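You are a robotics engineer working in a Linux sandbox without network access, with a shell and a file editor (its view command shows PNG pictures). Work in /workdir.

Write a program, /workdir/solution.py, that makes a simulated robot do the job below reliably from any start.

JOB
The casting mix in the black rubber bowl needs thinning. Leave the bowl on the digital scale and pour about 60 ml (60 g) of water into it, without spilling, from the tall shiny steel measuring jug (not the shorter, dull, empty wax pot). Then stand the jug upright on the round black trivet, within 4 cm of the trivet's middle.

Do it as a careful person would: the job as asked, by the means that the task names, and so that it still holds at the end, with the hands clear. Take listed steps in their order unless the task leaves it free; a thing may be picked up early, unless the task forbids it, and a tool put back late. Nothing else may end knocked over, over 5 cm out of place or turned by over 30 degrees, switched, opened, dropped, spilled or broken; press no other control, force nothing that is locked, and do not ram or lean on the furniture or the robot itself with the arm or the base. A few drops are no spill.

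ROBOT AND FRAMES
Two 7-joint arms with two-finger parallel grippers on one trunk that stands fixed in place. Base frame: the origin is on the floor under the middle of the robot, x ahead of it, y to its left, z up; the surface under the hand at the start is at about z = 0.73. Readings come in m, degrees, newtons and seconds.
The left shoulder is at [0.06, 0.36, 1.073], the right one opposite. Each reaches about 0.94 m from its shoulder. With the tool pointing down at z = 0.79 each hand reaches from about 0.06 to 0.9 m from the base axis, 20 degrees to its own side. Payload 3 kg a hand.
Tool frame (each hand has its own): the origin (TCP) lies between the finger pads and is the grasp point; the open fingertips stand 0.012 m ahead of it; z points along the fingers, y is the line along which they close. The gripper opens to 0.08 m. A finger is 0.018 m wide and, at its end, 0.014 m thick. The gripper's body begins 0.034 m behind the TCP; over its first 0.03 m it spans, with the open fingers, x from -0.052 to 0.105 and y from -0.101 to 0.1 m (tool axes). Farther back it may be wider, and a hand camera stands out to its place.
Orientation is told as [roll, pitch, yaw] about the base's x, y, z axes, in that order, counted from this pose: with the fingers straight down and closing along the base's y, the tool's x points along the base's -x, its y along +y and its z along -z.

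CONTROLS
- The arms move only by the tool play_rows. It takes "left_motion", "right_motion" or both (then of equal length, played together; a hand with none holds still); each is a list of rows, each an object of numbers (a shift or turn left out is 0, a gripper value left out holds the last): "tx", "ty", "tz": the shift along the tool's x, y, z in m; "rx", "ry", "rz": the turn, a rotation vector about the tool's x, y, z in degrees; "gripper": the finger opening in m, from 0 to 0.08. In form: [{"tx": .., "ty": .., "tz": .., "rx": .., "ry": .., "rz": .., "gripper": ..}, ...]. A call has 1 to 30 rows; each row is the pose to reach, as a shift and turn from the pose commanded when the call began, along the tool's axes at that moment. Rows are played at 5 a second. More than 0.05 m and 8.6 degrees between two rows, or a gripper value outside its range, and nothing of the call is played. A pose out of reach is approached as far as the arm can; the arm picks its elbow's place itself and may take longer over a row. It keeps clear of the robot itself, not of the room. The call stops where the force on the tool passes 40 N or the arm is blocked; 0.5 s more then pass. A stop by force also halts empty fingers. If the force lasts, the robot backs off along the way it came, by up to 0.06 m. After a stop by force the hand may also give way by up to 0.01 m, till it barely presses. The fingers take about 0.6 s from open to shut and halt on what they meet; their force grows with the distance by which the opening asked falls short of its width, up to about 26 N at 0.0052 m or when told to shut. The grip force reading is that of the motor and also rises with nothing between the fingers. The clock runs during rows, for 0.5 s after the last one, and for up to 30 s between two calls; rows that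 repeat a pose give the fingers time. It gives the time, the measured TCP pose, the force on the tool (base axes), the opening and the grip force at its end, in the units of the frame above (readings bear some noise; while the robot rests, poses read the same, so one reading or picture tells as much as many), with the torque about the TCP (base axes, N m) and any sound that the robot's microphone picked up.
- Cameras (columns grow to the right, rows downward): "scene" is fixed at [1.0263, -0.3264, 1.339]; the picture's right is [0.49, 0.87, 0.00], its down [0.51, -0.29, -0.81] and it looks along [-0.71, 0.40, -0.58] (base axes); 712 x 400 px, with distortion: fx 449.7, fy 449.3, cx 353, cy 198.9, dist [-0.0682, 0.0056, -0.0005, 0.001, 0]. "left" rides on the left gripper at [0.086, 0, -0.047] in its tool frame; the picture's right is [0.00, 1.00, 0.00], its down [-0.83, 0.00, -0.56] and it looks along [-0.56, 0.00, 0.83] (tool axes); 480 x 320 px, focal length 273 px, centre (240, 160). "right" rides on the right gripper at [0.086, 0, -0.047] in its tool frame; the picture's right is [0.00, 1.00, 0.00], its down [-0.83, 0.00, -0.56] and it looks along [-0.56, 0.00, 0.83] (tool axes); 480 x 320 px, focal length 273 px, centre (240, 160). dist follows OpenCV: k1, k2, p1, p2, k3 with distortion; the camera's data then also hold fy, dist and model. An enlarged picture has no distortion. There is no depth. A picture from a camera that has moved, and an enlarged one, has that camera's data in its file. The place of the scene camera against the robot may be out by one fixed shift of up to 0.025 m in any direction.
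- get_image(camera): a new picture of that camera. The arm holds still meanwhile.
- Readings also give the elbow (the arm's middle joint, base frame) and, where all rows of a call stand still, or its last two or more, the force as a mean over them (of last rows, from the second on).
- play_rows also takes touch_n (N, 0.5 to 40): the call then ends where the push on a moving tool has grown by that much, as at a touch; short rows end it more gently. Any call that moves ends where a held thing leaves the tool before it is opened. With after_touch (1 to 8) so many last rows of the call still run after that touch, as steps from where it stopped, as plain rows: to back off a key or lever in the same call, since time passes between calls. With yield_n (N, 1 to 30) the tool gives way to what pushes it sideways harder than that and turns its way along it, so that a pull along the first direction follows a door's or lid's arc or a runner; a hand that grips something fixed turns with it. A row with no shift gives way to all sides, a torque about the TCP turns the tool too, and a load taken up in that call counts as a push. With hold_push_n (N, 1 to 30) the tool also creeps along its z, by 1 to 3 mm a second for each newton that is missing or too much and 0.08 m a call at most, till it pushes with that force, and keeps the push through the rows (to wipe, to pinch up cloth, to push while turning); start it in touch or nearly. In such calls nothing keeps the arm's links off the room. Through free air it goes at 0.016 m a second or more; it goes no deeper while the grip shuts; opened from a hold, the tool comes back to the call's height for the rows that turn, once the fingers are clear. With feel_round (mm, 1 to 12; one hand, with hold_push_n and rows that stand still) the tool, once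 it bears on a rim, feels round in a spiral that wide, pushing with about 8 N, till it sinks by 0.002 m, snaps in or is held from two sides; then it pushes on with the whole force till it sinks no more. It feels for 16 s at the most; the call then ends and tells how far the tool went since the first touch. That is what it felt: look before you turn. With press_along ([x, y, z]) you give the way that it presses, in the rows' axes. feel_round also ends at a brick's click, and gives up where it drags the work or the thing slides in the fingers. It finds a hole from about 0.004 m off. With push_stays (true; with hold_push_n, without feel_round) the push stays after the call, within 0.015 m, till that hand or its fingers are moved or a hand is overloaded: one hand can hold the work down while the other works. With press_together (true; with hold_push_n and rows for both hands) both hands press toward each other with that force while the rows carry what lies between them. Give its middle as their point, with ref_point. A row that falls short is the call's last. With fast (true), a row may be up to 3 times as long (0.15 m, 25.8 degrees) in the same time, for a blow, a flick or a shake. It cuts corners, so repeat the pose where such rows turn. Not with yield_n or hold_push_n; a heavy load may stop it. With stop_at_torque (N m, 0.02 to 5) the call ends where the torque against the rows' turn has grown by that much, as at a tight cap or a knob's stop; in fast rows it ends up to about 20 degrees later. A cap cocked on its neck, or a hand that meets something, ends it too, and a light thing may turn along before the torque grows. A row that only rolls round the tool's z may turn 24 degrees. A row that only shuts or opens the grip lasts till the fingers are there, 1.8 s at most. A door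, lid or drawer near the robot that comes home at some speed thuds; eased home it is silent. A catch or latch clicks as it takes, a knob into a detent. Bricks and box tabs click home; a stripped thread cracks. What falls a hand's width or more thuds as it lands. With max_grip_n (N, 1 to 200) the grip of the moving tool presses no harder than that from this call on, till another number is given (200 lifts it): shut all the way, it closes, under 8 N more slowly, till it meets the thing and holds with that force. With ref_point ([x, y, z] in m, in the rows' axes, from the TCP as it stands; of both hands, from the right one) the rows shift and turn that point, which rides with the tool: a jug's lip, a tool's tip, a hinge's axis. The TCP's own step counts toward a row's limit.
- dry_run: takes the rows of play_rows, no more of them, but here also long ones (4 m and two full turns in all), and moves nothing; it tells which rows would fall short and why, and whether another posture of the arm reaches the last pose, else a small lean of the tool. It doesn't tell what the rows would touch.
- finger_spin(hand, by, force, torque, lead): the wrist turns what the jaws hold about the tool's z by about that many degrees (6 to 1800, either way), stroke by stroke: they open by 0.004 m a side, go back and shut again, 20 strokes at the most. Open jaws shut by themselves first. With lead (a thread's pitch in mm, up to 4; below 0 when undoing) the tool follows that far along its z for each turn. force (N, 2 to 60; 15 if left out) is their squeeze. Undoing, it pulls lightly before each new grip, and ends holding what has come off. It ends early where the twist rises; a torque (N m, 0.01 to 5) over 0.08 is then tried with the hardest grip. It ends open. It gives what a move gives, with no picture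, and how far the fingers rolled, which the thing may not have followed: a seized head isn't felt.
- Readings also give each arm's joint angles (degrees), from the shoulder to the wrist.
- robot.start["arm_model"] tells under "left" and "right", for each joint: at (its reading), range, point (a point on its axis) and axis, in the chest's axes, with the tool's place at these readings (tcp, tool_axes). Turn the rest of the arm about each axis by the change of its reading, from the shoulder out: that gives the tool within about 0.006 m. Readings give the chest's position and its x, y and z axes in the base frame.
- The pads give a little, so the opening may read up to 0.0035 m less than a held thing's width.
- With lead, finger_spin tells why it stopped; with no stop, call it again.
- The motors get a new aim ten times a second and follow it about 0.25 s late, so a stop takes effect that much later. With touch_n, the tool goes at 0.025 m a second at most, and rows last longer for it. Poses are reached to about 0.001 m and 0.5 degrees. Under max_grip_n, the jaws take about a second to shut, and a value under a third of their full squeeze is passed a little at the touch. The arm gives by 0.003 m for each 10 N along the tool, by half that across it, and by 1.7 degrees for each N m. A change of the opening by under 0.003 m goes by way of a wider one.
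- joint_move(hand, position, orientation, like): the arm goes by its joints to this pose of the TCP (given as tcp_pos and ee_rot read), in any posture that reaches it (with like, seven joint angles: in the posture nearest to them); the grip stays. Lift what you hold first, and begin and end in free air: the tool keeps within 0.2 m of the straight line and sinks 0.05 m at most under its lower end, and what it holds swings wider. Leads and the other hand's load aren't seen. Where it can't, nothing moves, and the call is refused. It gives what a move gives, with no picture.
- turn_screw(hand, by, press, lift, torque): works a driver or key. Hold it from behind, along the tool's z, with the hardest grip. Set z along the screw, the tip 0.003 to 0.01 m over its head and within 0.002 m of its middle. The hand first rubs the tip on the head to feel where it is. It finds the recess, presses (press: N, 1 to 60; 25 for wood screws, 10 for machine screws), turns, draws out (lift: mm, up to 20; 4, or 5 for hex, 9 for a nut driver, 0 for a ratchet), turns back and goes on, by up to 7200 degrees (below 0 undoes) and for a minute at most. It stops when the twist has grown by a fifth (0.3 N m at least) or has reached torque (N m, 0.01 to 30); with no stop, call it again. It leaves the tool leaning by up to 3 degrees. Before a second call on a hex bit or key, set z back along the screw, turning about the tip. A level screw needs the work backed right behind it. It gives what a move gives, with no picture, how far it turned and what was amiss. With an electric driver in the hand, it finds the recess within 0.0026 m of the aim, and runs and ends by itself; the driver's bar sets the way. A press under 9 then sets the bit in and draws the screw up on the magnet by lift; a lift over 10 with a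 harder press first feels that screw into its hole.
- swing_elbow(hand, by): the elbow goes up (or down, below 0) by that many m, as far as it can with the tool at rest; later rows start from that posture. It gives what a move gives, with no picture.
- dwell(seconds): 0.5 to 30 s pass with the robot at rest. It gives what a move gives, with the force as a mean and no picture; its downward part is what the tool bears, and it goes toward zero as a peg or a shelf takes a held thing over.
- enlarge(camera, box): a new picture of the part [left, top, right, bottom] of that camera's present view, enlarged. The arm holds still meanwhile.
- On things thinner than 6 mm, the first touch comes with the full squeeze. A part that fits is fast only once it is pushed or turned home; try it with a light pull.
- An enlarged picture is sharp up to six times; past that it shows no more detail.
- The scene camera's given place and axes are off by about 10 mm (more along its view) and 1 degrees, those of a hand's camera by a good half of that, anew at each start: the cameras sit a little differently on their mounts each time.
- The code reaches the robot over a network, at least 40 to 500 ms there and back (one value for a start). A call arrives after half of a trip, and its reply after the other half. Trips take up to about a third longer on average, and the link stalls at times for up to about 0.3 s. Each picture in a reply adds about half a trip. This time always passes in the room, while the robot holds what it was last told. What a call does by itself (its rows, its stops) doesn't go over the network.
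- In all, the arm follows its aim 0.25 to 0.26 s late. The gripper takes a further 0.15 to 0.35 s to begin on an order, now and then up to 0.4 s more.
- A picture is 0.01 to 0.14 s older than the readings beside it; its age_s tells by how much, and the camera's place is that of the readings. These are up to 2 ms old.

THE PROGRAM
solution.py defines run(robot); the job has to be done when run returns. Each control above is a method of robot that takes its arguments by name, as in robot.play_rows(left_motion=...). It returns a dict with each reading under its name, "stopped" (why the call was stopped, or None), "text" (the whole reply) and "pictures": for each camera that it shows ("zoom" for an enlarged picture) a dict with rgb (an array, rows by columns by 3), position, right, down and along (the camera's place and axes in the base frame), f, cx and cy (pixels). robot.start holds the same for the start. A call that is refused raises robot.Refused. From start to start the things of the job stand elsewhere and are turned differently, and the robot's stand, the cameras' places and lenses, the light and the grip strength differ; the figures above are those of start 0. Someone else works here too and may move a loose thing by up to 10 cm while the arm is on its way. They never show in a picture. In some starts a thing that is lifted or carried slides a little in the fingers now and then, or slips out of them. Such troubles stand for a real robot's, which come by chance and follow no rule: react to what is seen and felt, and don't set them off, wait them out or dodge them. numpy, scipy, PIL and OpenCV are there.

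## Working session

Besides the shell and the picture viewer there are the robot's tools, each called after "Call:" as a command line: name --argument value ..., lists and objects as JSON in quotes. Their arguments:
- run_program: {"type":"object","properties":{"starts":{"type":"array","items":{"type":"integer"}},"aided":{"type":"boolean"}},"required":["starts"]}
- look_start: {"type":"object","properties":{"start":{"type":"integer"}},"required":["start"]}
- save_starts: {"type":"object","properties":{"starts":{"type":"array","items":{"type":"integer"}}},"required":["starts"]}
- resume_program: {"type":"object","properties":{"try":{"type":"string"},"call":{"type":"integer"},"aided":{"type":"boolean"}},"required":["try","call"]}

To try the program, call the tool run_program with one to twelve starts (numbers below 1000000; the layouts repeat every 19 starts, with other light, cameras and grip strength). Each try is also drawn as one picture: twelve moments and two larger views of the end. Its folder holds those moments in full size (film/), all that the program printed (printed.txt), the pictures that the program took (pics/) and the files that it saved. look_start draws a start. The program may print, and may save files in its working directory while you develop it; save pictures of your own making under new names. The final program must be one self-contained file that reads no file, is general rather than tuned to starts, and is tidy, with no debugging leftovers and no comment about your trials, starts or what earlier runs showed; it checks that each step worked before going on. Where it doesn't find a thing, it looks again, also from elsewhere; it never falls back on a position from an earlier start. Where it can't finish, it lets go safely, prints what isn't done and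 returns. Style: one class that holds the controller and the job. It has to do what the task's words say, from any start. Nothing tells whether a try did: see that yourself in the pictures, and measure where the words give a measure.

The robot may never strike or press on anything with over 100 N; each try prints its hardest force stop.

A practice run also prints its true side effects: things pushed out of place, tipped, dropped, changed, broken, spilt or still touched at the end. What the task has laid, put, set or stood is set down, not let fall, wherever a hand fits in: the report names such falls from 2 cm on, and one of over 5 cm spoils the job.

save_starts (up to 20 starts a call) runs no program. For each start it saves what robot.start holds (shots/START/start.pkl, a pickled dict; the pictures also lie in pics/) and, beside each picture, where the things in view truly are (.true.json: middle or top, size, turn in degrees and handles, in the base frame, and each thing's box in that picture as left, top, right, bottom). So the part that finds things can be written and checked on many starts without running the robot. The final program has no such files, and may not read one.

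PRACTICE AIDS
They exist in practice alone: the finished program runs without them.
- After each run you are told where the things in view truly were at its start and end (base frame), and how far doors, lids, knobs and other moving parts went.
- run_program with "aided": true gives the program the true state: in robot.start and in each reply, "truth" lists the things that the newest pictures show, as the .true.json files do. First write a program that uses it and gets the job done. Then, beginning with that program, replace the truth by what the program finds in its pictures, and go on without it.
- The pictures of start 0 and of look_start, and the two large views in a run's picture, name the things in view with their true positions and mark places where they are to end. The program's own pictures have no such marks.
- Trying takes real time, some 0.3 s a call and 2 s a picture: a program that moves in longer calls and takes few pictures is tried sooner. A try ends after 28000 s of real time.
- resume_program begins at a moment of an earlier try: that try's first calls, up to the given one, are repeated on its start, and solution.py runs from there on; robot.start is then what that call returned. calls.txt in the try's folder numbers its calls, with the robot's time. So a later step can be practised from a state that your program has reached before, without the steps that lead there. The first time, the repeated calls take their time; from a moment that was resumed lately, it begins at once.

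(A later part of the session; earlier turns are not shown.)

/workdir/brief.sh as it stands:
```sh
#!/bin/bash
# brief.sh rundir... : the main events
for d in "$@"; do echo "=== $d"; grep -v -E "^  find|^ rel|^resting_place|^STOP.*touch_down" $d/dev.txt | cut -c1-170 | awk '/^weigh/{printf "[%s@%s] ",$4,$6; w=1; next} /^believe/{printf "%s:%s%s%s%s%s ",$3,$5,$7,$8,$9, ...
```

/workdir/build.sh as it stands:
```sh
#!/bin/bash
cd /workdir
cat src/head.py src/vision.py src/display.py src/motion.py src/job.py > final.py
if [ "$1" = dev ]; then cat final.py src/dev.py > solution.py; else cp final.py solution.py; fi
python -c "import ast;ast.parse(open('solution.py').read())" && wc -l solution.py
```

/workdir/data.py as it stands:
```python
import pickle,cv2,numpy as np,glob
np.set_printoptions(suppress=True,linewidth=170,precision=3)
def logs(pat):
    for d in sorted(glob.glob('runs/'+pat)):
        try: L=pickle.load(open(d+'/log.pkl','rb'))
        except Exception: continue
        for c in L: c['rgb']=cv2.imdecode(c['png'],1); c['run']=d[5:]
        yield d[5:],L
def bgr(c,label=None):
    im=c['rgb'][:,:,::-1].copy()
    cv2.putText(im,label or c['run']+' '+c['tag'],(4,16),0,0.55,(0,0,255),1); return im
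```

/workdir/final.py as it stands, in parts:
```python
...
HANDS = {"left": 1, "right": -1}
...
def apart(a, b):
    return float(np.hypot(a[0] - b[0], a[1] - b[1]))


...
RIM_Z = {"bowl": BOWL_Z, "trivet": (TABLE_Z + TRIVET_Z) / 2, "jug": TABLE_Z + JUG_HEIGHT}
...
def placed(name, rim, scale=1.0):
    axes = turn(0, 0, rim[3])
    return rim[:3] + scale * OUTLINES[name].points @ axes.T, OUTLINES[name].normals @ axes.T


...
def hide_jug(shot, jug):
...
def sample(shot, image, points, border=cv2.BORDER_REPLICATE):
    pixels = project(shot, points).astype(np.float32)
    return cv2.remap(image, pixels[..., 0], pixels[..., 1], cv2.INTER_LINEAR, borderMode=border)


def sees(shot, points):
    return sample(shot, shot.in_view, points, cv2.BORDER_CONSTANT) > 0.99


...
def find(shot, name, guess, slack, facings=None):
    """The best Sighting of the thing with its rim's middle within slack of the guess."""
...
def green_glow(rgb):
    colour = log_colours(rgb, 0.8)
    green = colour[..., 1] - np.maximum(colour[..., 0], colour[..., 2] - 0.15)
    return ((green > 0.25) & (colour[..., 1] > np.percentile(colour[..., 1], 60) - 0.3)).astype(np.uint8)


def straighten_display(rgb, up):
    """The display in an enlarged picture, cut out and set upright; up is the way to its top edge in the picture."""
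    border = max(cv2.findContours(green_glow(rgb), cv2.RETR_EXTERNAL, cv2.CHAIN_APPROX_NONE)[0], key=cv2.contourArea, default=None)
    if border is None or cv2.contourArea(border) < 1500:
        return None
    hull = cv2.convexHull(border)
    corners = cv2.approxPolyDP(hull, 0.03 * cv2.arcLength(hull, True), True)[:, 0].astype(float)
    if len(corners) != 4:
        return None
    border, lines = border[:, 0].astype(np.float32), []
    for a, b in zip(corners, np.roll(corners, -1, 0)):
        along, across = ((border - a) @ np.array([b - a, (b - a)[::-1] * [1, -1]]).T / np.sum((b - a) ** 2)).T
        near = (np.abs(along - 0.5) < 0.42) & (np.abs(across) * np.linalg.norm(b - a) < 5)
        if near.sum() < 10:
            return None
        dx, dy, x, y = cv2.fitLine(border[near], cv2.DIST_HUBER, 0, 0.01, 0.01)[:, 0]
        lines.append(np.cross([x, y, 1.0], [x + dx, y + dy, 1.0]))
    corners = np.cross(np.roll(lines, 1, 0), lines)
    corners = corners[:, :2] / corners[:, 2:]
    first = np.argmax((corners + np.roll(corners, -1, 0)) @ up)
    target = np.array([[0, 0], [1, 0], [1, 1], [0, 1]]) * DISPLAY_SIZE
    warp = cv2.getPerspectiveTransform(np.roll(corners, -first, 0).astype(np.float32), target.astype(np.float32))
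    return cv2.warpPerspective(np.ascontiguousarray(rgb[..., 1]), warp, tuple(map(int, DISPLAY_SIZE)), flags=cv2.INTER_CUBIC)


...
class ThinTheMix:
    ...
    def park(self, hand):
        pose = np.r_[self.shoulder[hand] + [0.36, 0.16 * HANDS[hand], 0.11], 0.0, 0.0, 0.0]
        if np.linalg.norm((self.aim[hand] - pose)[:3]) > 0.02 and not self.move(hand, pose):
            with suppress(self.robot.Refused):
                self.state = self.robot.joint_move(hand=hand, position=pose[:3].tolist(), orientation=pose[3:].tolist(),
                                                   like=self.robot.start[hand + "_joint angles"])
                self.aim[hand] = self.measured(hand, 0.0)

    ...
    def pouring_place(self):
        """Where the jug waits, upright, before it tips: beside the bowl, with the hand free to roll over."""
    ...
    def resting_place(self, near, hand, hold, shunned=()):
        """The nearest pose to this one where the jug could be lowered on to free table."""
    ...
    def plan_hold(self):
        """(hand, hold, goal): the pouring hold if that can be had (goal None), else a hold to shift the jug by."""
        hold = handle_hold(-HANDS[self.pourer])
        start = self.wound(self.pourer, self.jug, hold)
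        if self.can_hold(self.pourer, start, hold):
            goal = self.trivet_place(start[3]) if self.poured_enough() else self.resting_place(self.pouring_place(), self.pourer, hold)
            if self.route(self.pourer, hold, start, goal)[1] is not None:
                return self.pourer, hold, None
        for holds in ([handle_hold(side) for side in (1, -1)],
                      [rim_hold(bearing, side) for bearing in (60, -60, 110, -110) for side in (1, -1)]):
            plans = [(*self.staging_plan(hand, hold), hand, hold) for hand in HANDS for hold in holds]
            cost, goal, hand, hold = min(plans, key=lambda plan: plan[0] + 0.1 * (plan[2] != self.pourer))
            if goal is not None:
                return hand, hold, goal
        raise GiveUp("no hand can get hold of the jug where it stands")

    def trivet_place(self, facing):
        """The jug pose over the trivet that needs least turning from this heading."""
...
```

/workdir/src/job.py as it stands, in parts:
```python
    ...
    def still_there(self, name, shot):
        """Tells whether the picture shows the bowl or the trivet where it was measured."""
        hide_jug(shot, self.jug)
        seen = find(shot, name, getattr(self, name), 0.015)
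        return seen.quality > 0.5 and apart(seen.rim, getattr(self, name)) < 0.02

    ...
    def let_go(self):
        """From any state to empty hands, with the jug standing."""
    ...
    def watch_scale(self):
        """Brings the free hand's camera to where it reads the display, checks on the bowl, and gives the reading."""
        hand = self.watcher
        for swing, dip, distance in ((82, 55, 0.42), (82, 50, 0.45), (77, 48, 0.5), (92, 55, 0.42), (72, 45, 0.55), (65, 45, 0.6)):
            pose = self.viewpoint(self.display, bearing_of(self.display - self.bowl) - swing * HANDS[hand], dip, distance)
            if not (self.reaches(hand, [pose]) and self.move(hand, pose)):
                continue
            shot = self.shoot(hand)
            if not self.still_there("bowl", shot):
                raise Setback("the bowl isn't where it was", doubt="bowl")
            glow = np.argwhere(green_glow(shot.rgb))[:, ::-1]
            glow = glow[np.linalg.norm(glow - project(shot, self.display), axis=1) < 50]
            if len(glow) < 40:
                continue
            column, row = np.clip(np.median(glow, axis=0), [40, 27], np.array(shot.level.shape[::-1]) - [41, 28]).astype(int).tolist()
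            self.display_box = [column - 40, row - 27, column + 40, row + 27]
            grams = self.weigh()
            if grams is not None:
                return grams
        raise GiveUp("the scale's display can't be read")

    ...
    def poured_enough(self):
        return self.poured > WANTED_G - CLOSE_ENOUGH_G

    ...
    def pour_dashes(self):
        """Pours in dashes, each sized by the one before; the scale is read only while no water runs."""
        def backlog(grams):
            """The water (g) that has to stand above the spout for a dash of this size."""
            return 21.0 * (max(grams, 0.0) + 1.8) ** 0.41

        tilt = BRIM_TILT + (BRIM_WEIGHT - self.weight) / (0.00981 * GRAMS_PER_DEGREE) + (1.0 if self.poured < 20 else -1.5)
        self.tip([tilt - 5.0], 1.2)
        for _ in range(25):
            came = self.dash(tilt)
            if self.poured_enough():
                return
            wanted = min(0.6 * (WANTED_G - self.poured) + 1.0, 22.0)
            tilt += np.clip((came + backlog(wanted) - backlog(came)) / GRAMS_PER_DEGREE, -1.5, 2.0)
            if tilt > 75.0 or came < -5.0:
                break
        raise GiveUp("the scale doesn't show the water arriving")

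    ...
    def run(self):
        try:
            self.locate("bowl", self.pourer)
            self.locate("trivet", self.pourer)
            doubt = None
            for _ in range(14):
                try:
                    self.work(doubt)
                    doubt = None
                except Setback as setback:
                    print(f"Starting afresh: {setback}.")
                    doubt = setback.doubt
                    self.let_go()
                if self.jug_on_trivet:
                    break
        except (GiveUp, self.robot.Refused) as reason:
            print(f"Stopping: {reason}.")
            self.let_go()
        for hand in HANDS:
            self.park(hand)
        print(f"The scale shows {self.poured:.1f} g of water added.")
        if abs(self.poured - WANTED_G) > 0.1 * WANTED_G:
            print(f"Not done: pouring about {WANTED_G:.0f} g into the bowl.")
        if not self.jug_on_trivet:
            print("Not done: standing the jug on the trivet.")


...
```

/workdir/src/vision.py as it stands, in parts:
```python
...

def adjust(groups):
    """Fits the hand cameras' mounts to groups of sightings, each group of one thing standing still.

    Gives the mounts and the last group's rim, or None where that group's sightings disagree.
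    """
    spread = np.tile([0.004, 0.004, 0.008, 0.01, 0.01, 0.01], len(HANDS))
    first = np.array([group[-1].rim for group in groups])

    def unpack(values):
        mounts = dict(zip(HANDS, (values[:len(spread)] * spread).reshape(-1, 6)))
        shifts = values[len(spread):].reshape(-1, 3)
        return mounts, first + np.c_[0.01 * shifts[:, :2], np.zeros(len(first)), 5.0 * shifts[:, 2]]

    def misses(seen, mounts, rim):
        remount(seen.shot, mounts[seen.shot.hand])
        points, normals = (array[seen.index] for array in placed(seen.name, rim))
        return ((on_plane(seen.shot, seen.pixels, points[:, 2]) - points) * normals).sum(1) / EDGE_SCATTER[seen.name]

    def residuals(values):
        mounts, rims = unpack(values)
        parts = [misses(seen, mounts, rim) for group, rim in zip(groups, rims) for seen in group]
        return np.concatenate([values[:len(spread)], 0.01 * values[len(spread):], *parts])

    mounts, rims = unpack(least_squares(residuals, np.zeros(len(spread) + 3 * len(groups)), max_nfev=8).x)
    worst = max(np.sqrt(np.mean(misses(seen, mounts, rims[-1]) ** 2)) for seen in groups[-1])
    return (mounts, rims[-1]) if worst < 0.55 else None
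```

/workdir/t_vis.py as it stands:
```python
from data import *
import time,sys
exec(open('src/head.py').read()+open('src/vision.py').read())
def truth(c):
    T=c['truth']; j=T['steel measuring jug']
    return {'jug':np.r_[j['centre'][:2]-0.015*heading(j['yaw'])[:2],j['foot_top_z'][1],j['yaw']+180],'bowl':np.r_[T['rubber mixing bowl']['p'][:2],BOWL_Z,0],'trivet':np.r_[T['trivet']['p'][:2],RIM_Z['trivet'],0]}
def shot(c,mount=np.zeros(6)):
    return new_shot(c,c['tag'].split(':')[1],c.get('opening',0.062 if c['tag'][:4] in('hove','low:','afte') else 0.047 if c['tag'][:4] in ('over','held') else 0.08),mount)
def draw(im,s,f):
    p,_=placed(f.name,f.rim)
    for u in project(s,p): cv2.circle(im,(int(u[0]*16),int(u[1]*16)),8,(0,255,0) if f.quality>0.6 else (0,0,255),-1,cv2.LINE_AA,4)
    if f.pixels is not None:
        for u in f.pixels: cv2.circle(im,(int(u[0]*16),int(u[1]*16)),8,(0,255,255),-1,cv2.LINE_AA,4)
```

View /workdir/v/a.png

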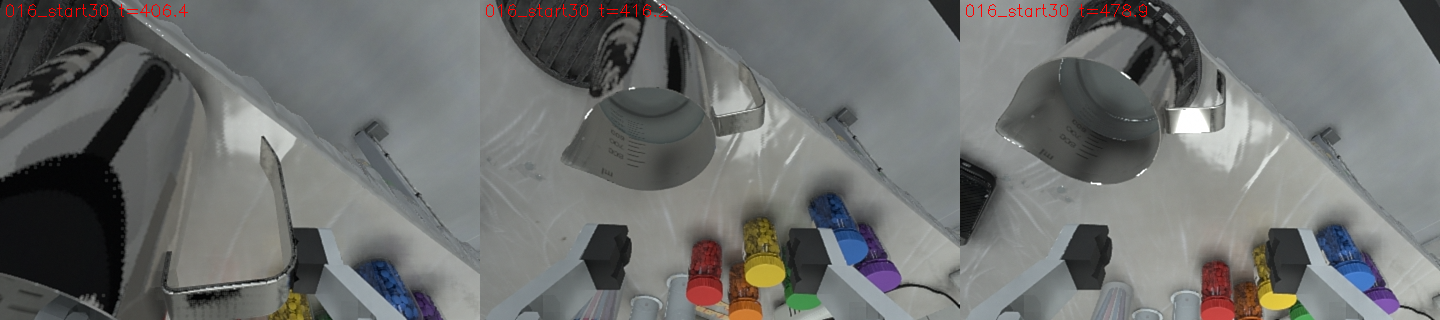

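```bash
cd /workdir && cat > t7.py <<'E'
from t_vis import *
def contrast(shot,name,rim):
    points,normals=placed(name,rim)
    inner,outer=(points+k*normals for k in (-0.005,0.007))
    ok=sees(shot,np.array([inner,outer])).all(0)
    lv=sample(shot,shot.level,np.array([inner,outer]))
    return (np.median((lv[1]-lv[0])[ok]) if ok.any() else 0), ok.sum()
out={}
for run,L in logs('0*'):
    if run[:3]<'008': continue
    for c in L:
        if c['zoom'] or c['jug'] is None or 'trivet' not in c['truth']: continue
        P=c['path'].split('/')[-1]
        if P not in('stand_on_trivet','watch_scale'): continue
        name='trivet' if P=='stand_on_trivet' else 'bowl'
        T=truth(c); s=shot(c,c['mount']); hide_jug(s,c['jug'])
        held=c['opening']<0.055
        g=T[name][:3] if name=='bowl' else np.r_[c['jug'][:2],RIM_Z['trivet']]
        f=find(s,name,g,0.015); true=apart(g,T[name])<0.02
        k,n=contrast(s,name,f.rim[:4] if len(f.rim)==4 else np.r_[f.rim,0])
        out.setdefault((name,'held' if held else 'free',bool(true)),[]).append((f.quality,k,n))
for k,v in out.items():
    v=np.array(v); print(k,len(v),'q',np.sort(v[:,0])[[0,1 if len(v)>1 else 0,-1]],'contrast',np.sort(v[:,1])[:4],np.sort(v[:,1])[-1],'n',v[:,2].min())
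    if not k[2]: print(v.T)
E
python t7.py
```

```text
('bowl', 'free', True) 40 q [0.664 0.71  1.   ] contrast [1.142 1.26  1.3   1.316] 1.4300518035888672 n 62.0
('trivet', 'held', True) 28 q [0.75  0.795 0.988] contrast [0.671 0.671 0.679 0.684] 1.185072660446167 n 25.0
('trivet', 'held', False) 9 q [0.206 0.213 0.593] contrast [-0.008  0.035  0.055  0.065] 0.20834684371948242 n 18.0
[[ 0.206  0.462  0.215  0.289  0.273  0.261  0.213  0.593  0.405]
 [ 0.065  0.137  0.163  0.208  0.035  0.055 -0.008  0.068  0.199]
 [18.    19.    25.    29.    35.    28.    29.    21.    25.   ]]
('trivet', 'free', True) 7 q [0.71  0.71  0.864] contrast [0.604 0.737 0.802 0.804] 1.011993408203125 n 21.0
('trivet', 'free', False) 1 q [0.287 0.287 0.287] contrast [0.014] 0.013696670532226562 n 15.0
[[ 0.287]
 [ 0.014]
 [15.   ]]
```

```bash
cd /workdir && python - <<'E'
def sub(f,a,b):
    s=open(f).read(); assert s.count(a)==1,(f,a,s.count(a)); open(f,'w').write(s.replace(a,b))
sub('src/vision.py','''def adjust(groups):''','''def looks_dark(seen):
    """Tells whether the picture is clearly darker just inside the sighted outline than just outside it."""
    points, normals = placed(seen.name, seen.rim)
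    sides = np.array([points - 0.005 * normals, points + 0.007 * normals])
    inside, outside = sample(seen.shot, seen.shot.level, sides)[:, sees(seen.shot, sides).all(0)]
    return len(inside) > 0 and np.median(outside - inside) > 0.35


def adjust(groups):''')
sub('src/job.py','''        return seen.quality > 0.5 and apart(seen.rim, getattr(self, name)) < 0.02''','''        return seen.quality > 0.5 and apart(seen.rim, getattr(self, name)) < 0.02 and looks_dark(seen)''')
E
./build.sh dev
```

```text
1249 solution.py
```

Call:
run_program --starts '[24,26,30]' --aided true

```text
start 24: the program ran to its end; ended at 321 s after 165 calls; force stops 0; side effects: none; picture: runs/017_start24/film.png
truly, at the start (base frame, m): steel measuring jug middle [0.502, -0.141, 0.799], turned -27.0 degrees; rubber mixing bowl middle [0.678, -0.154, 0.803], turned 92.0 degrees; trivet top [0.402, 0.156, 0.744], turned 83.0 degrees; red jar lid middle [0.565, 0.28, 0.812], turned 70.0 degrees; yellow jar lid middle [0.47, 0.315, 0.812], turned 65.0 degrees; orange jar lid middle [0.575, 0.37, 0.812], turned 82.0 degrees; wax pellet jar middle [0.565, 0.28, 0.773], turned 70.0 degrees; stirring stick middle [0.728, 0.181, 0.804], turned -81.0 degrees; stirring stick middle [0.729, 0.195, 0.804], turned -110.0 degrees; stirring stick middle [0.733, 0.168, 0.804], turned -52.0 degrees; green jar lid middle [0.48, 0.405, 0.812], turned 90.0 degrees; stirring stick middle [0.738, 0.207, 0.804], turned -142.0 degrees; wax pellet jar middle [0.47, 0.315, 0.773], turned 65.0 degrees; stirring stick middle [0.745, 0.16, 0.804], turned -22.0 degrees; stirring stick middle [0.751, 0.213, 0.804], turned -172.0 degrees; blue jar lid middle [0.37, 0.36, 0.812],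 turned 75.0 degrees
truly, at the end (base frame, m): steel measuring jug middle [0.393, 0.17, 0.813], turned 128.0 degrees; rubber mixing bowl middle [0.678, -0.154, 0.803], turned 92.0 degrees; wax pouring pot middle [0.557, 0.6, 0.848], turned 55.0 degrees; purple jar lid middle [0.38, 0.45, 0.812], turned 80.0 degrees; green jar lid middle [0.48, 0.405, 0.812], turned 90.0 degrees; pail handle middle [0.386, -0.733, 0.849], turned to 122.0 degrees (shut 122.0, open 0.0); blue jar lid middle [0.37, 0.36, 0.812], turned 75.0 degrees; powder pail middle [0.45, -0.71, 0.825], turned 110.0 degrees; wax melter plug middle [0.359, 0.725, 0.822], turned 90.0 degrees; yellow jar lid middle [0.47, 0.315, 0.812], turned 65.0 degrees; wax pellet jar middle [0.38, 0.45, 0.773], turned 80.0 degrees; orange jar lid middle [0.575, 0.37, 0.812], turned 82.0 degrees; wax pellet jar middle [0.48, 0.405, 0.773], turned 90.0 degrees; wax melter middle [0.555, 0.585, 0.764], turned 90.0 degrees; red pigment cap middle [0.695, -0.515, 0.825], turned 125.0 degrees; wax pellet jar middle [0.37, 0.36, 0.773], turned 75.0 degrees
truly, parts that move: tare button slides from 0 (shut) to 1 (open) mm: -0 at the start, -0 to -0 on the way, -0 at the end; unit button slides from 0 (shut) to 1 (open) mm: -0 at the start, -0 to -0 on the way, -0 at the end; power button slides from 0 (shut) to 1 (open) mm: -0 at the start, -0 to -0 on the way, -0 at the end; timer button slides from 0 (shut) to 1 (open) mm: -0 at the start, -0 to -0 on the way, -0 at the end; pail handle turns from 122 (shut) to 0 (open) degrees: 122 at the start, 122 to 122 on the way, 122 at the end
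Starting afresh: the jug isn't where it was.
Starting afresh: the fingers didn't shut on the jug.
Starting afresh: the trivet isn't under the jug.
The scale shows 59.0 g of water added.

start 26: the program ran to its end; ended at 274 s after 157 calls; force stops 0; side effects: none; picture: runs/017_start26/film.png
truly, at the start (base frame, m): steel measuring jug middle [0.59, 0.163, 0.799], turned 127.0 degrees; rubber mixing bowl middle [0.678, -0.104, 0.803], turned 92.0 degrees; trivet top [0.482, -0.14, 0.744], turned -38.0 degrees; red jar lid middle [0.565, 0.33, 0.812], turned 70.0 degrees; yellow jar lid middle [0.47, 0.365, 0.812], turned 65.0 degrees; orange jar lid middle [0.575, 0.42, 0.812], turned 82.0 degrees; wax pellet jar middle [0.565, 0.33, 0.773], turned 70.0 degrees; stirring stick middle [0.728, 0.231, 0.804], turned -81.0 degrees; stirring stick middle [0.729, 0.245, 0.804], turned -110.0 degrees; stirring stick middle [0.733, 0.218, 0.804], turned -52.0 degrees; wax pellet jar middle [0.47, 0.365, 0.773], turned 65.0 degrees; stirring stick middle [0.738, 0.257, 0.804], turned -142.0 degrees; stirring stick middle [0.745, 0.21, 0.804], turned -22.0 degrees; green jar lid middle [0.48, 0.455, 0.812], turned 90.0 degrees; stirring stick middle [0.751, 0.263, 0.804], turned -172.0 degrees; stirring stick middle [0.758, 0.207, 0.804], turned 7.0 degrees
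truly, at the end (base frame, m): steel measuring jug middle [0.476, -0.128, 0.813], turned 133.0 degrees; rubber mixing bowl middle [0.678, -0.104, 0.803], turned 92.0 degrees; pail handle middle [0.386, -0.683, 0.849], turned to 122.0 degrees (shut 122.0, open 0.0); powder pail middle [0.45, -0.66, 0.825], turned 110.0 degrees
truly, parts that move: tare button slides from 0 (shut) to 1 (open) mm: -0 at the start, -0 to -0 on the way, -0 at the end; unit button slides from 0 (shut) to 1 (open) mm: -0 at the start, -0 to -0 on the way, -0 at the end; power button slides from 0 (shut) to 1 (open) mm: -0 at the start, -0 to -0 on the way, -0 at the end; timer button slides from 0 (shut) to 1 (open) mm: -0 at the start, -0 to -0 on the way, -0 at the end; pail handle turns from 122 (shut) to 0 (open) degrees: 122 at the start, 122 to 122 on the way, 122 at the end
Starting afresh: the jug isn't where it was.
Starting afresh: the fingers met something on their way down.
Starting afresh: the trivet isn't under the jug.
The scale shows 59.9 g of water added.

start 30: the program ran to its end; ended at 391 s after 193 calls; force stops 0; side effects: none; picture: runs/017_start30/film.png
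truly, at the start (base frame, m): steel measuring jug middle [0.663, 0.095, 0.799], turned 96.0 degrees; rubber mixing bowl middle [0.728, -0.154, 0.803], turned 92.0 degrees; trivet top [0.401, -0.036, 0.744], turned -5.0 degrees; red jar lid middle [0.615, 0.28, 0.812], turned 70.0 degrees; yellow jar lid middle [0.52, 0.315, 0.812], turned 65.0 degrees; ribbed scale mat middle [0.726, -0.155, 0.758], turned 92.0 degrees; red pigment cap middle [0.745, -0.515, 0.825], turned 125.0 degrees; digital scale middle [0.755, -0.153, 0.743], turned 92.0 degrees; yellow pigment cap middle [0.83, -0.465, 0.825], turned 100.0 degrees; blue jar lid middle [0.42, 0.36, 0.812], turned 75.0 degrees; orange jar lid middle [0.625, 0.37, 0.812], turned 82.0 degrees; wax pellet jar middle [0.615, 0.28, 0.773], turned 70.0 degrees; wax pellet jar middle [0.52, 0.315, 0.773], turned 65.0 degrees; green jar lid middle [0.53, 0.405, 0.812], turned 90.0 degrees; stirring stick middle [0.778, 0.181, 0.804], turned -81.0 degrees; stirring stick middle [0.779, 0.194, 0.804], turned -110.0 degrees
truly, at the end (base frame, m): steel measuring jug middle [0.397, -0.025, 0.813], turned 126.0 degrees; rubber mixing bowl middle [0.728, -0.154, 0.803], turned 92.0 degrees; purple jar lid middle [0.43, 0.45, 0.812], turned 80.0 degrees; wax pouring pot middle [0.607, 0.6, 0.848], turned 55.0 degrees; pail handle middle [0.436, -0.733, 0.849], turned to 122.0 degrees (shut 122.0, open 0.0); blue jar lid middle [0.42, 0.36, 0.812], turned 75.0 degrees; green jar lid middle [0.53, 0.405, 0.812], turned 90.0 degrees; wax melter plug middle [0.409, 0.725, 0.822], turned 90.0 degrees; wax pellet jar middle [0.43, 0.45, 0.773], turned 80.0 degrees; powder pail middle [0.5, -0.71, 0.825], turned 110.0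 degrees; yellow jar lid middle [0.52, 0.315, 0.812], turned 65.0 degrees; wax pellet jar middle [0.42, 0.36, 0.773], turned 75.0 degrees; wax pellet jar middle [0.53, 0.405, 0.773], turned 90.0 degrees; orange jar lid middle [0.625, 0.37, 0.812], turned 82.0 degrees
truly, parts that move: power button slides from 0 (shut) to 1 (open) mm: -0 at the start, -0 to -0 on the way, -0 at the end; unit button slides from 0 (shut) to 1 (open) mm: -0 at the start, -0 to -0 on the way, -0 at the end; timer button slides from 0 (shut) to 1 (open) mm: -0 at the start, -0 to -0 on the way, -0 at the end; pail handle turns from 122 (shut) to 0 (open) degrees: 122 at the start, 122 to 122 on the way, 122 at the end; tare button slides from 0 (shut) to 1 (open) mm: -0 at the start, -0 to -0 on the way, -0 at the end
Starting afresh: the jug isn't where it was.
Starting afresh: the fingers met something on their way down.
Starting afresh: the trivet isn't under the jug.
The scale shows 59.3 g of water added.
```

```bash
cd /workdir && ./brief.sh runs/017_start26 | cut -c1-330; tail -12 runs/017_start26/calls.txt; grep -c joint_move runs/01[4-7]*/calls.txt
```

```text
=== runs/017_start26
bowl:True[0.1.] 
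find_display True 3
bowl:True[0.1.] trivet:True[2.2.] trivet:True[2.1.] jug:True[-0.1.]0 jug:True[-0.1.]0 
plan_hold 23 34.6 ('right', Hold(bearing=0.0, radius=0.067, height=0.107, side=1, opening=0.062, width=0.047), None)
FAKE [-0.    0.08  0.  ]
FAKE [ 0.029 -0.077  0.     7.333]
jug:True[-0.1.]0 
plan_hold 31 48.2 ('right', Hold(bearing=0.0, radius=0.067, height=0.107, side=1, opening=0.062, width=0.047), None)
jug:True[-0.1.]0 
FAKE [ -0.017  -0.044   0.    -16.565]
STOP 35 pick_up/pick_up/take_hold stopped in row 9 (right hand): the force on the tool changed by as much as was asked; the commanded pose now l
jug:True[-0.0.]-1 
plan_hold 42 66.9 ('right', Hold(bearing=0.0, radius=0.067, height=0.107, side=1, opening=0.062, width=0.047), None)
jug:True[-0.0.]-1 lift(8.37 [0.-4.]) td(-0.0006) lift(8.52 [3.-4.]) [247.6@5.0] [248.8@50.89] [269.5@52.89] [291.9@54.13] [303.1@54.33] [307.5@53.96] td(0.0155) lift(7.83 [3.1.]) td(0.0151) lift(8.03 [1.-3.]) td(0.0152) lift(8.07 [7.-1.]) td(0.0045) trivet:True[2.2.] jug:True[0.1.]0 
plan_hold 142 242.1 ('right', Hold(bearing=0.0, radius=0.067, height=0.107, side=1, opening=0.062, width=0.047), None)
jug:True[0.1.]0 lift(7.95 [-5.2.]) td(0.0028) 
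Starting afresh: the jug isn't where it was.
Starting afresh: the fingers met something on their way down.
Starting afresh: the trivet isn't under the jug.
The scale shows 59.9 g of water added.
146 251.7 s play_rows
147 253.5 s play_rows
148 255.2 s play_rows
149 257.8 s dwell
150 262.1 s play_rows
151 264.1 s play_rows
152 264.9 s play_rows
153 266.0 s dwell
154 268.5 s play_rows
155 270.5 s play_rows
156 270.6 s get_image
157 274.0 s play_rows
runs/014_start35/calls.txt:0
runs/014_start36/calls.txt:0
runs/014_start37/calls.txt:0
runs/014_start38/calls.txt:0
runs/014_start39/calls.txt:0
runs/015_start35/calls.txt:0
runs/015_start36/calls.txt:0
runs/015_start37/calls.txt:0
runs/015_start38/calls.txt:0
runs/016_start21/calls.txt:0
runs/016_start24/calls.txt:0
runs/016_start26/calls.txt:0
runs/016_start30/calls.txt:0
runs/016_start32/calls.txt:0
runs/017_start24/calls.txt:0
runs/017_start26/calls.txt:0
runs/017_start30/calls.txt:0
```

View /workdir/runs/017_start26/film.png

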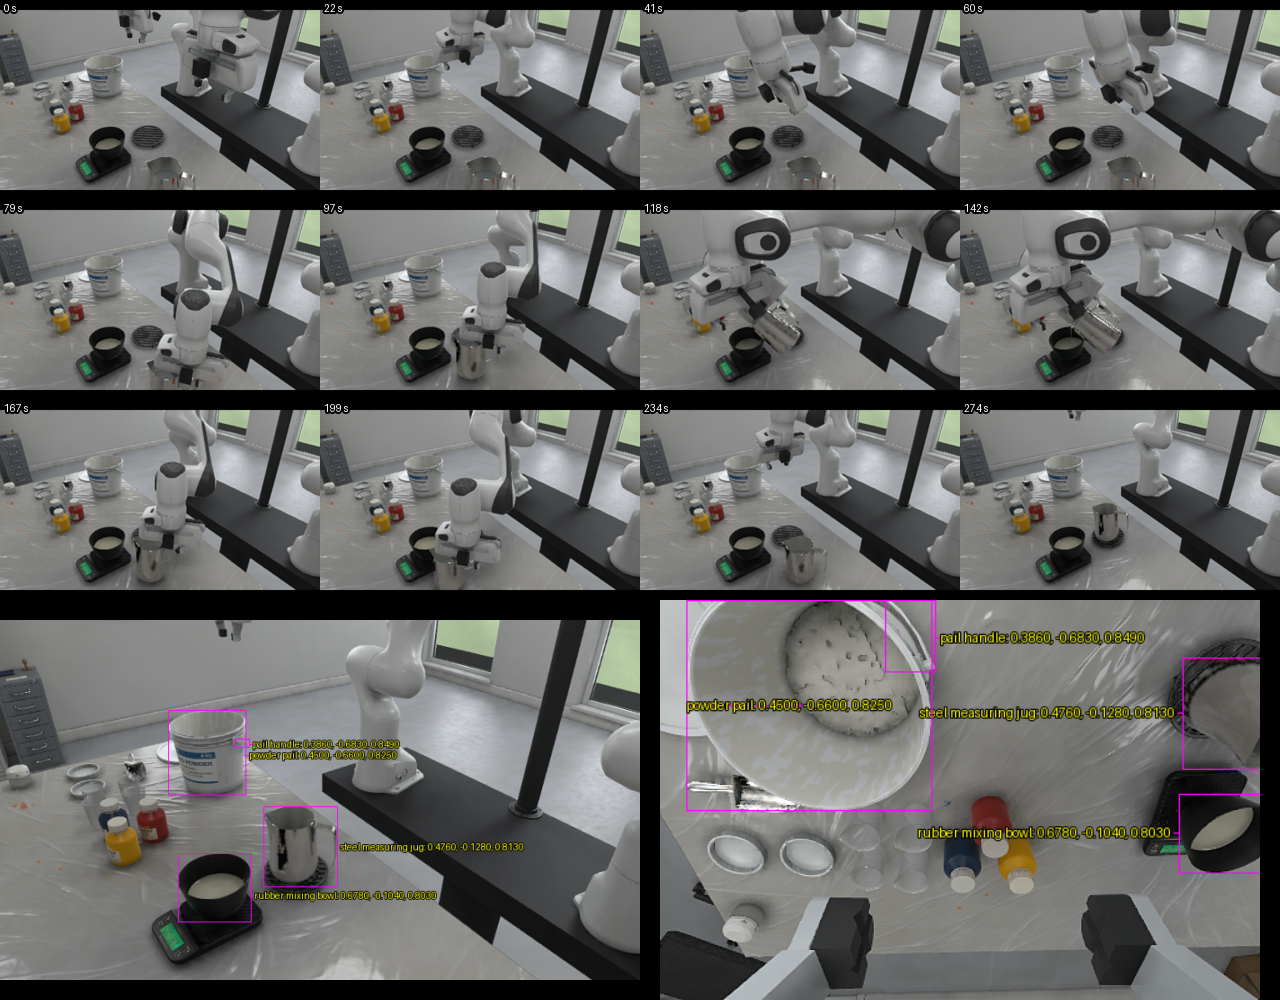

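```bash
cd /workdir && cat > t8.py <<'E'
import glob,re,numpy as np
tot=0;pour=0;n=0
for d in sorted(glob.glob('runs/0*')):
    if d[5:8]<'008' or d[5:8] in('012','013'): continue
    try: L=open(d+'/dev.txt').read().split('\n')
    except: continue
    n+=1; last=None; ev=[]
    for l in L:
        m=re.match(r' rel (\d+) (\S*) ([\d.]+) \[(.*?)\] w ([\d.]+) ([\d.]+) .* roll (\S+) z (\S+)',l)
        if not m: continue
        r=np.array(m[4].split(),float); tag=m[2]; w=float(m[5]); f=float(m[6])
        if 'set_grip' in tag and 'take_hold' in tag or last is None: last=r; base=r; continue
        if f<12: ev.append('OUT@%s(roll %s)'%(tag.split('/')[-1],m[7])); last=None; continue
        if np.abs(r-last)[:3].max()>3.5: ev.append('%s@%s(%s)'%((r-base)[:3].astype(int).tolist(),tag.split('/')[-1],m[7]))
        last=r
    if ev: print(d[5:],*ev)
print(n)
E
python t8.py
```

```text
009_start13 [-1, -1, 7]@tip(23.8) OUT@carry(roll 0.2)
009_start14 [-1, -1, 8]@carry(0.0) [0, -1, 5]@carry(0.0) [0, -2, 10]@tip(52.8)
009_start17 [-1, -1, 3]@carry(0.0)
009_start18 [0, -1, 7]@carry(0.0)
010_start20 [1, 0, 6]@tip(0.2) [0, 0, 6]@carry(-0.1)
010_start22 [0, 0, 5]@carry(-0.2)
010_start26 [-1, -1, 4]@tip(54.6) [0, -1, 11]@tip(49.6)
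011_start30 [-4, 0, 0]@carry(-0.1) [-1, -2, 6]@tip(0.2)
014_start35 [-2, 1, 10]@lift(0.3) OUT@tip(roll 7.5) [-2, 1, 9]@tip(0.3) [0, -1, 5]@lift(0.4)
014_start36 OUT@lift(roll 0.0) [-1, 1, 19]@lift(0.5)
014_start37 OUT@carry(roll 0.5) [-2, 0, 6]@carry(-0.1) [1, -1, 11]@carry(0.1)
014_start39 [0, -1, 6]@tip(45.6) OUT@carry(roll -1.0) OUT@carry(roll 0.0)
015_start35 OUT@lift(roll -0.4) [-1, -2, 6]@tip(45.5) OUT@carry(roll 0.0) [-2, 0, 8]@carry(0.0)
015_start36 [-2, -2, 4]@carry(0.4) [1, 0, 17]@carry(0.0)
015_start37 OUT@carry(roll -0.1) [-1, -1, 6]@carry(0.0) [5, -2, 13]@lift(0.6) [0, -2, 13]@carry(-0.4)
016_start26 [-1, -1, 6]@touch_down(0.4) OUT@carry(roll 0.0) OUT@carry(roll -0.1)
016_start30 OUT@lift(roll 0.0) OUT@lift(roll 0.6) OUT@lift(roll 0.0)
017_start26 [0, -1, 5]@tip(49.4) [0, 0, 15]@park(0.3) [0, 0, 6]@carry(0.0)
017_start30 [-2, -2, 5]@carry(0.1) [-1, -3, 10]@carry(0.2)
42
```

```bash
cd /workdir && cat > t9.py <<'E'
import glob,re,numpy as np
np.set_printoptions(suppress=True,linewidth=170,precision=3)
rows=[]
for d in sorted(glob.glob('runs/0*')):
    if d[5:8]<'008' or d[5:8] in('012','013'): continue
    try: L=open(d+'/dev.txt').read().split('\n')
    except: continue
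    for l in L:
        m=re.match(r' rel (\d+) (\S*) ([\d.]+) \[(.*?)\] w ([\d.]+) ([\d.]+) F (\S+) T \[(.*?)\] roll (\S+) z (\S+)',l)
        if not m or float(m[9])<40: continue
        r=np.array(m[4].split(),float); T=np.array(m[8].split(),float)
        rows.append((d,r[2],float(m[9]),T[0],r[3]))
A=np.array([r[1:] for r in rows]); X=np.c_[np.ones(len(A)),A[:,0]-38,A[:,1]-50]
c=np.linalg.lstsq(X,A[:,2],rcond=None)[0]; res=A[:,2]-X@c; print(c,res.std(),len(A))
by={}
for r,e in zip(rows,res): by.setdefault(r[0],[]).append(e)
m=np.array([np.mean(v) for v in by.values()]); print('per-run mean',m.std(),m.min(),m.max(),'within',np.mean([np.std(v) for v in by.values()]))
print(np.histogram(A[:,0],bins=np.arange(33,56,2)))
E
python t9.py
```

```text
[ 0.021 -0.006 -0.011] 0.020648994672812476 704
per-run mean 0.005048752644878155 -0.013095373199036503 0.009379835283896343 within 0.019630213535884275
(array([ 11, 287, 292,  29,  16,  38,  18,   5,   8,   0,   0]), array([33, 35, 37, 39, 41, 43, 45, 47, 49, 51, 53, 55]))
```

```bash
cd /workdir && sed -i "s/^FAKES=.*/FAKES=''/" src/dev.py && ./build.sh && (python -m pyflakes solution.py 2>&1 | head); awk 'length>130{print FILENAME": "FNR": "length}' solution.py; grep -n -i -E "truth|open\(|pickle|debug|trial|earlier run|start [0-9]|todo" solution.py; python - <<'E'
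import ast,re
src=open('/workdir/solution.py').read(); t=ast.parse(src)
names=[]
for n in ast.walk(t):
    if isinstance(n,(ast.FunctionDef,ast.ClassDef)): names.append(n.name)
    if isinstance(n,ast.Name) and isinstance(n.ctx,ast.Store): names.append(n.id)
    if isinstance(n,ast.Attribute) and isinstance(n.ctx,ast.Store): names.append(n.attr)
    if isinstance(n,ast.alias): names.append(n.asname or n.name)
print([n for n in set(names) if len(re.findall(r'\b'+n+r'\b',src))<2])
E
sed -n 95,104p solution.py; grep -n -B3 -A3 "^class ThinTheMix" solution.py
```

```text
1156 solution.py
python3.13: No module named pyflakes
solution.py: 401: 131
solution.py: 682: 135
solution.py: 1012: 131
solution.py: 1023: 134
[]

class GiveUp(Exception):
    """The job can't be finished safely."""


# ---------------------------------------------------------------------- finding things in pictures

# Points on a thing's edges, from the middle of its rim, their outward normals, and how surely the
# inner side is the darker one.
Outline = namedtuple("Outline", "points normals dark_inside")
437-    return int(text) / 10 if text.lstrip().isdigit() else None
438-
439-
440:class ThinTheMix:
441-    def __init__(self, robot):
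442-        self.robot = robot
443-        self.state = robot.start
```

```bash
cd /workdir && python - <<'E'
def sub(f,a,b):
    s=open(f).read(); assert s.count(a)==1,(f,a,s.count(a)); open(f,'w').write(s.replace(a,b))
sub('src/display.py','''    border = max(cv2.findContours(green_glow(rgb), cv2.RETR_EXTERNAL, cv2.CHAIN_APPROX_NONE)[0], key=cv2.contourArea, default=None)
''','''    contours = cv2.findContours(green_glow(rgb), cv2.RETR_EXTERNAL, cv2.CHAIN_APPROX_NONE)[0]
    border = max(contours, key=cv2.contourArea, default=None)
''')
sub('src/motion.py','''            goal = self.trivet_place(start[3]) if self.poured_enough() else self.resting_place(self.pouring_place(), self.pourer, hold)
''','''            if self.poured_enough():
                goal = self.trivet_place(start[3])
            else:
                goal = self.resting_place(self.pouring_place(), self.pourer, hold)
''')
sub('src/job.py','''        for swing, dip, distance in ((82, 55, 0.42), (82, 50, 0.45), (77, 48, 0.5), (92, 55, 0.42), (72, 45, 0.55), (65, 45, 0.6)):
''','''        views = ((82, 55, 0.42), (82, 50, 0.45), (77, 48, 0.5), (92, 55, 0.42), (72, 45, 0.55), (65, 45, 0.6))
        for swing, dip, distance in views:
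''')
sub('src/job.py','''            column, row = np.clip(np.median(glow, axis=0), [40, 27], np.array(shot.level.shape[::-1]) - [41, 28]).astype(int).tolist()
''','''            height, width = shot.level.shape
            column, row = np.clip(np.median(glow, axis=0), [40, 27], [width - 41, height - 28]).astype(int).tolist()
''')
sub('src/motion.py','''class ThinTheMix:
''','''class ThinTheMix:
    """The controller and the job: one hand pours while the other hand's camera reads the scale."""

''')
sub('src/job.py','''        except (GiveUp, self.robot.Refused) as reason:
            print(f"Stopping: {reason}.")
            self.let_go()
        for hand in HANDS:
            self.park(hand)
''','''        except (GiveUp, self.robot.Refused) as reason:
            print(f"Stopping: {reason}.")
            self.let_go()
        for hand in HANDS:
            self.park(hand)
''')
E
./build.sh && cmp final.py solution.py
```

```text
1164 solution.py
```

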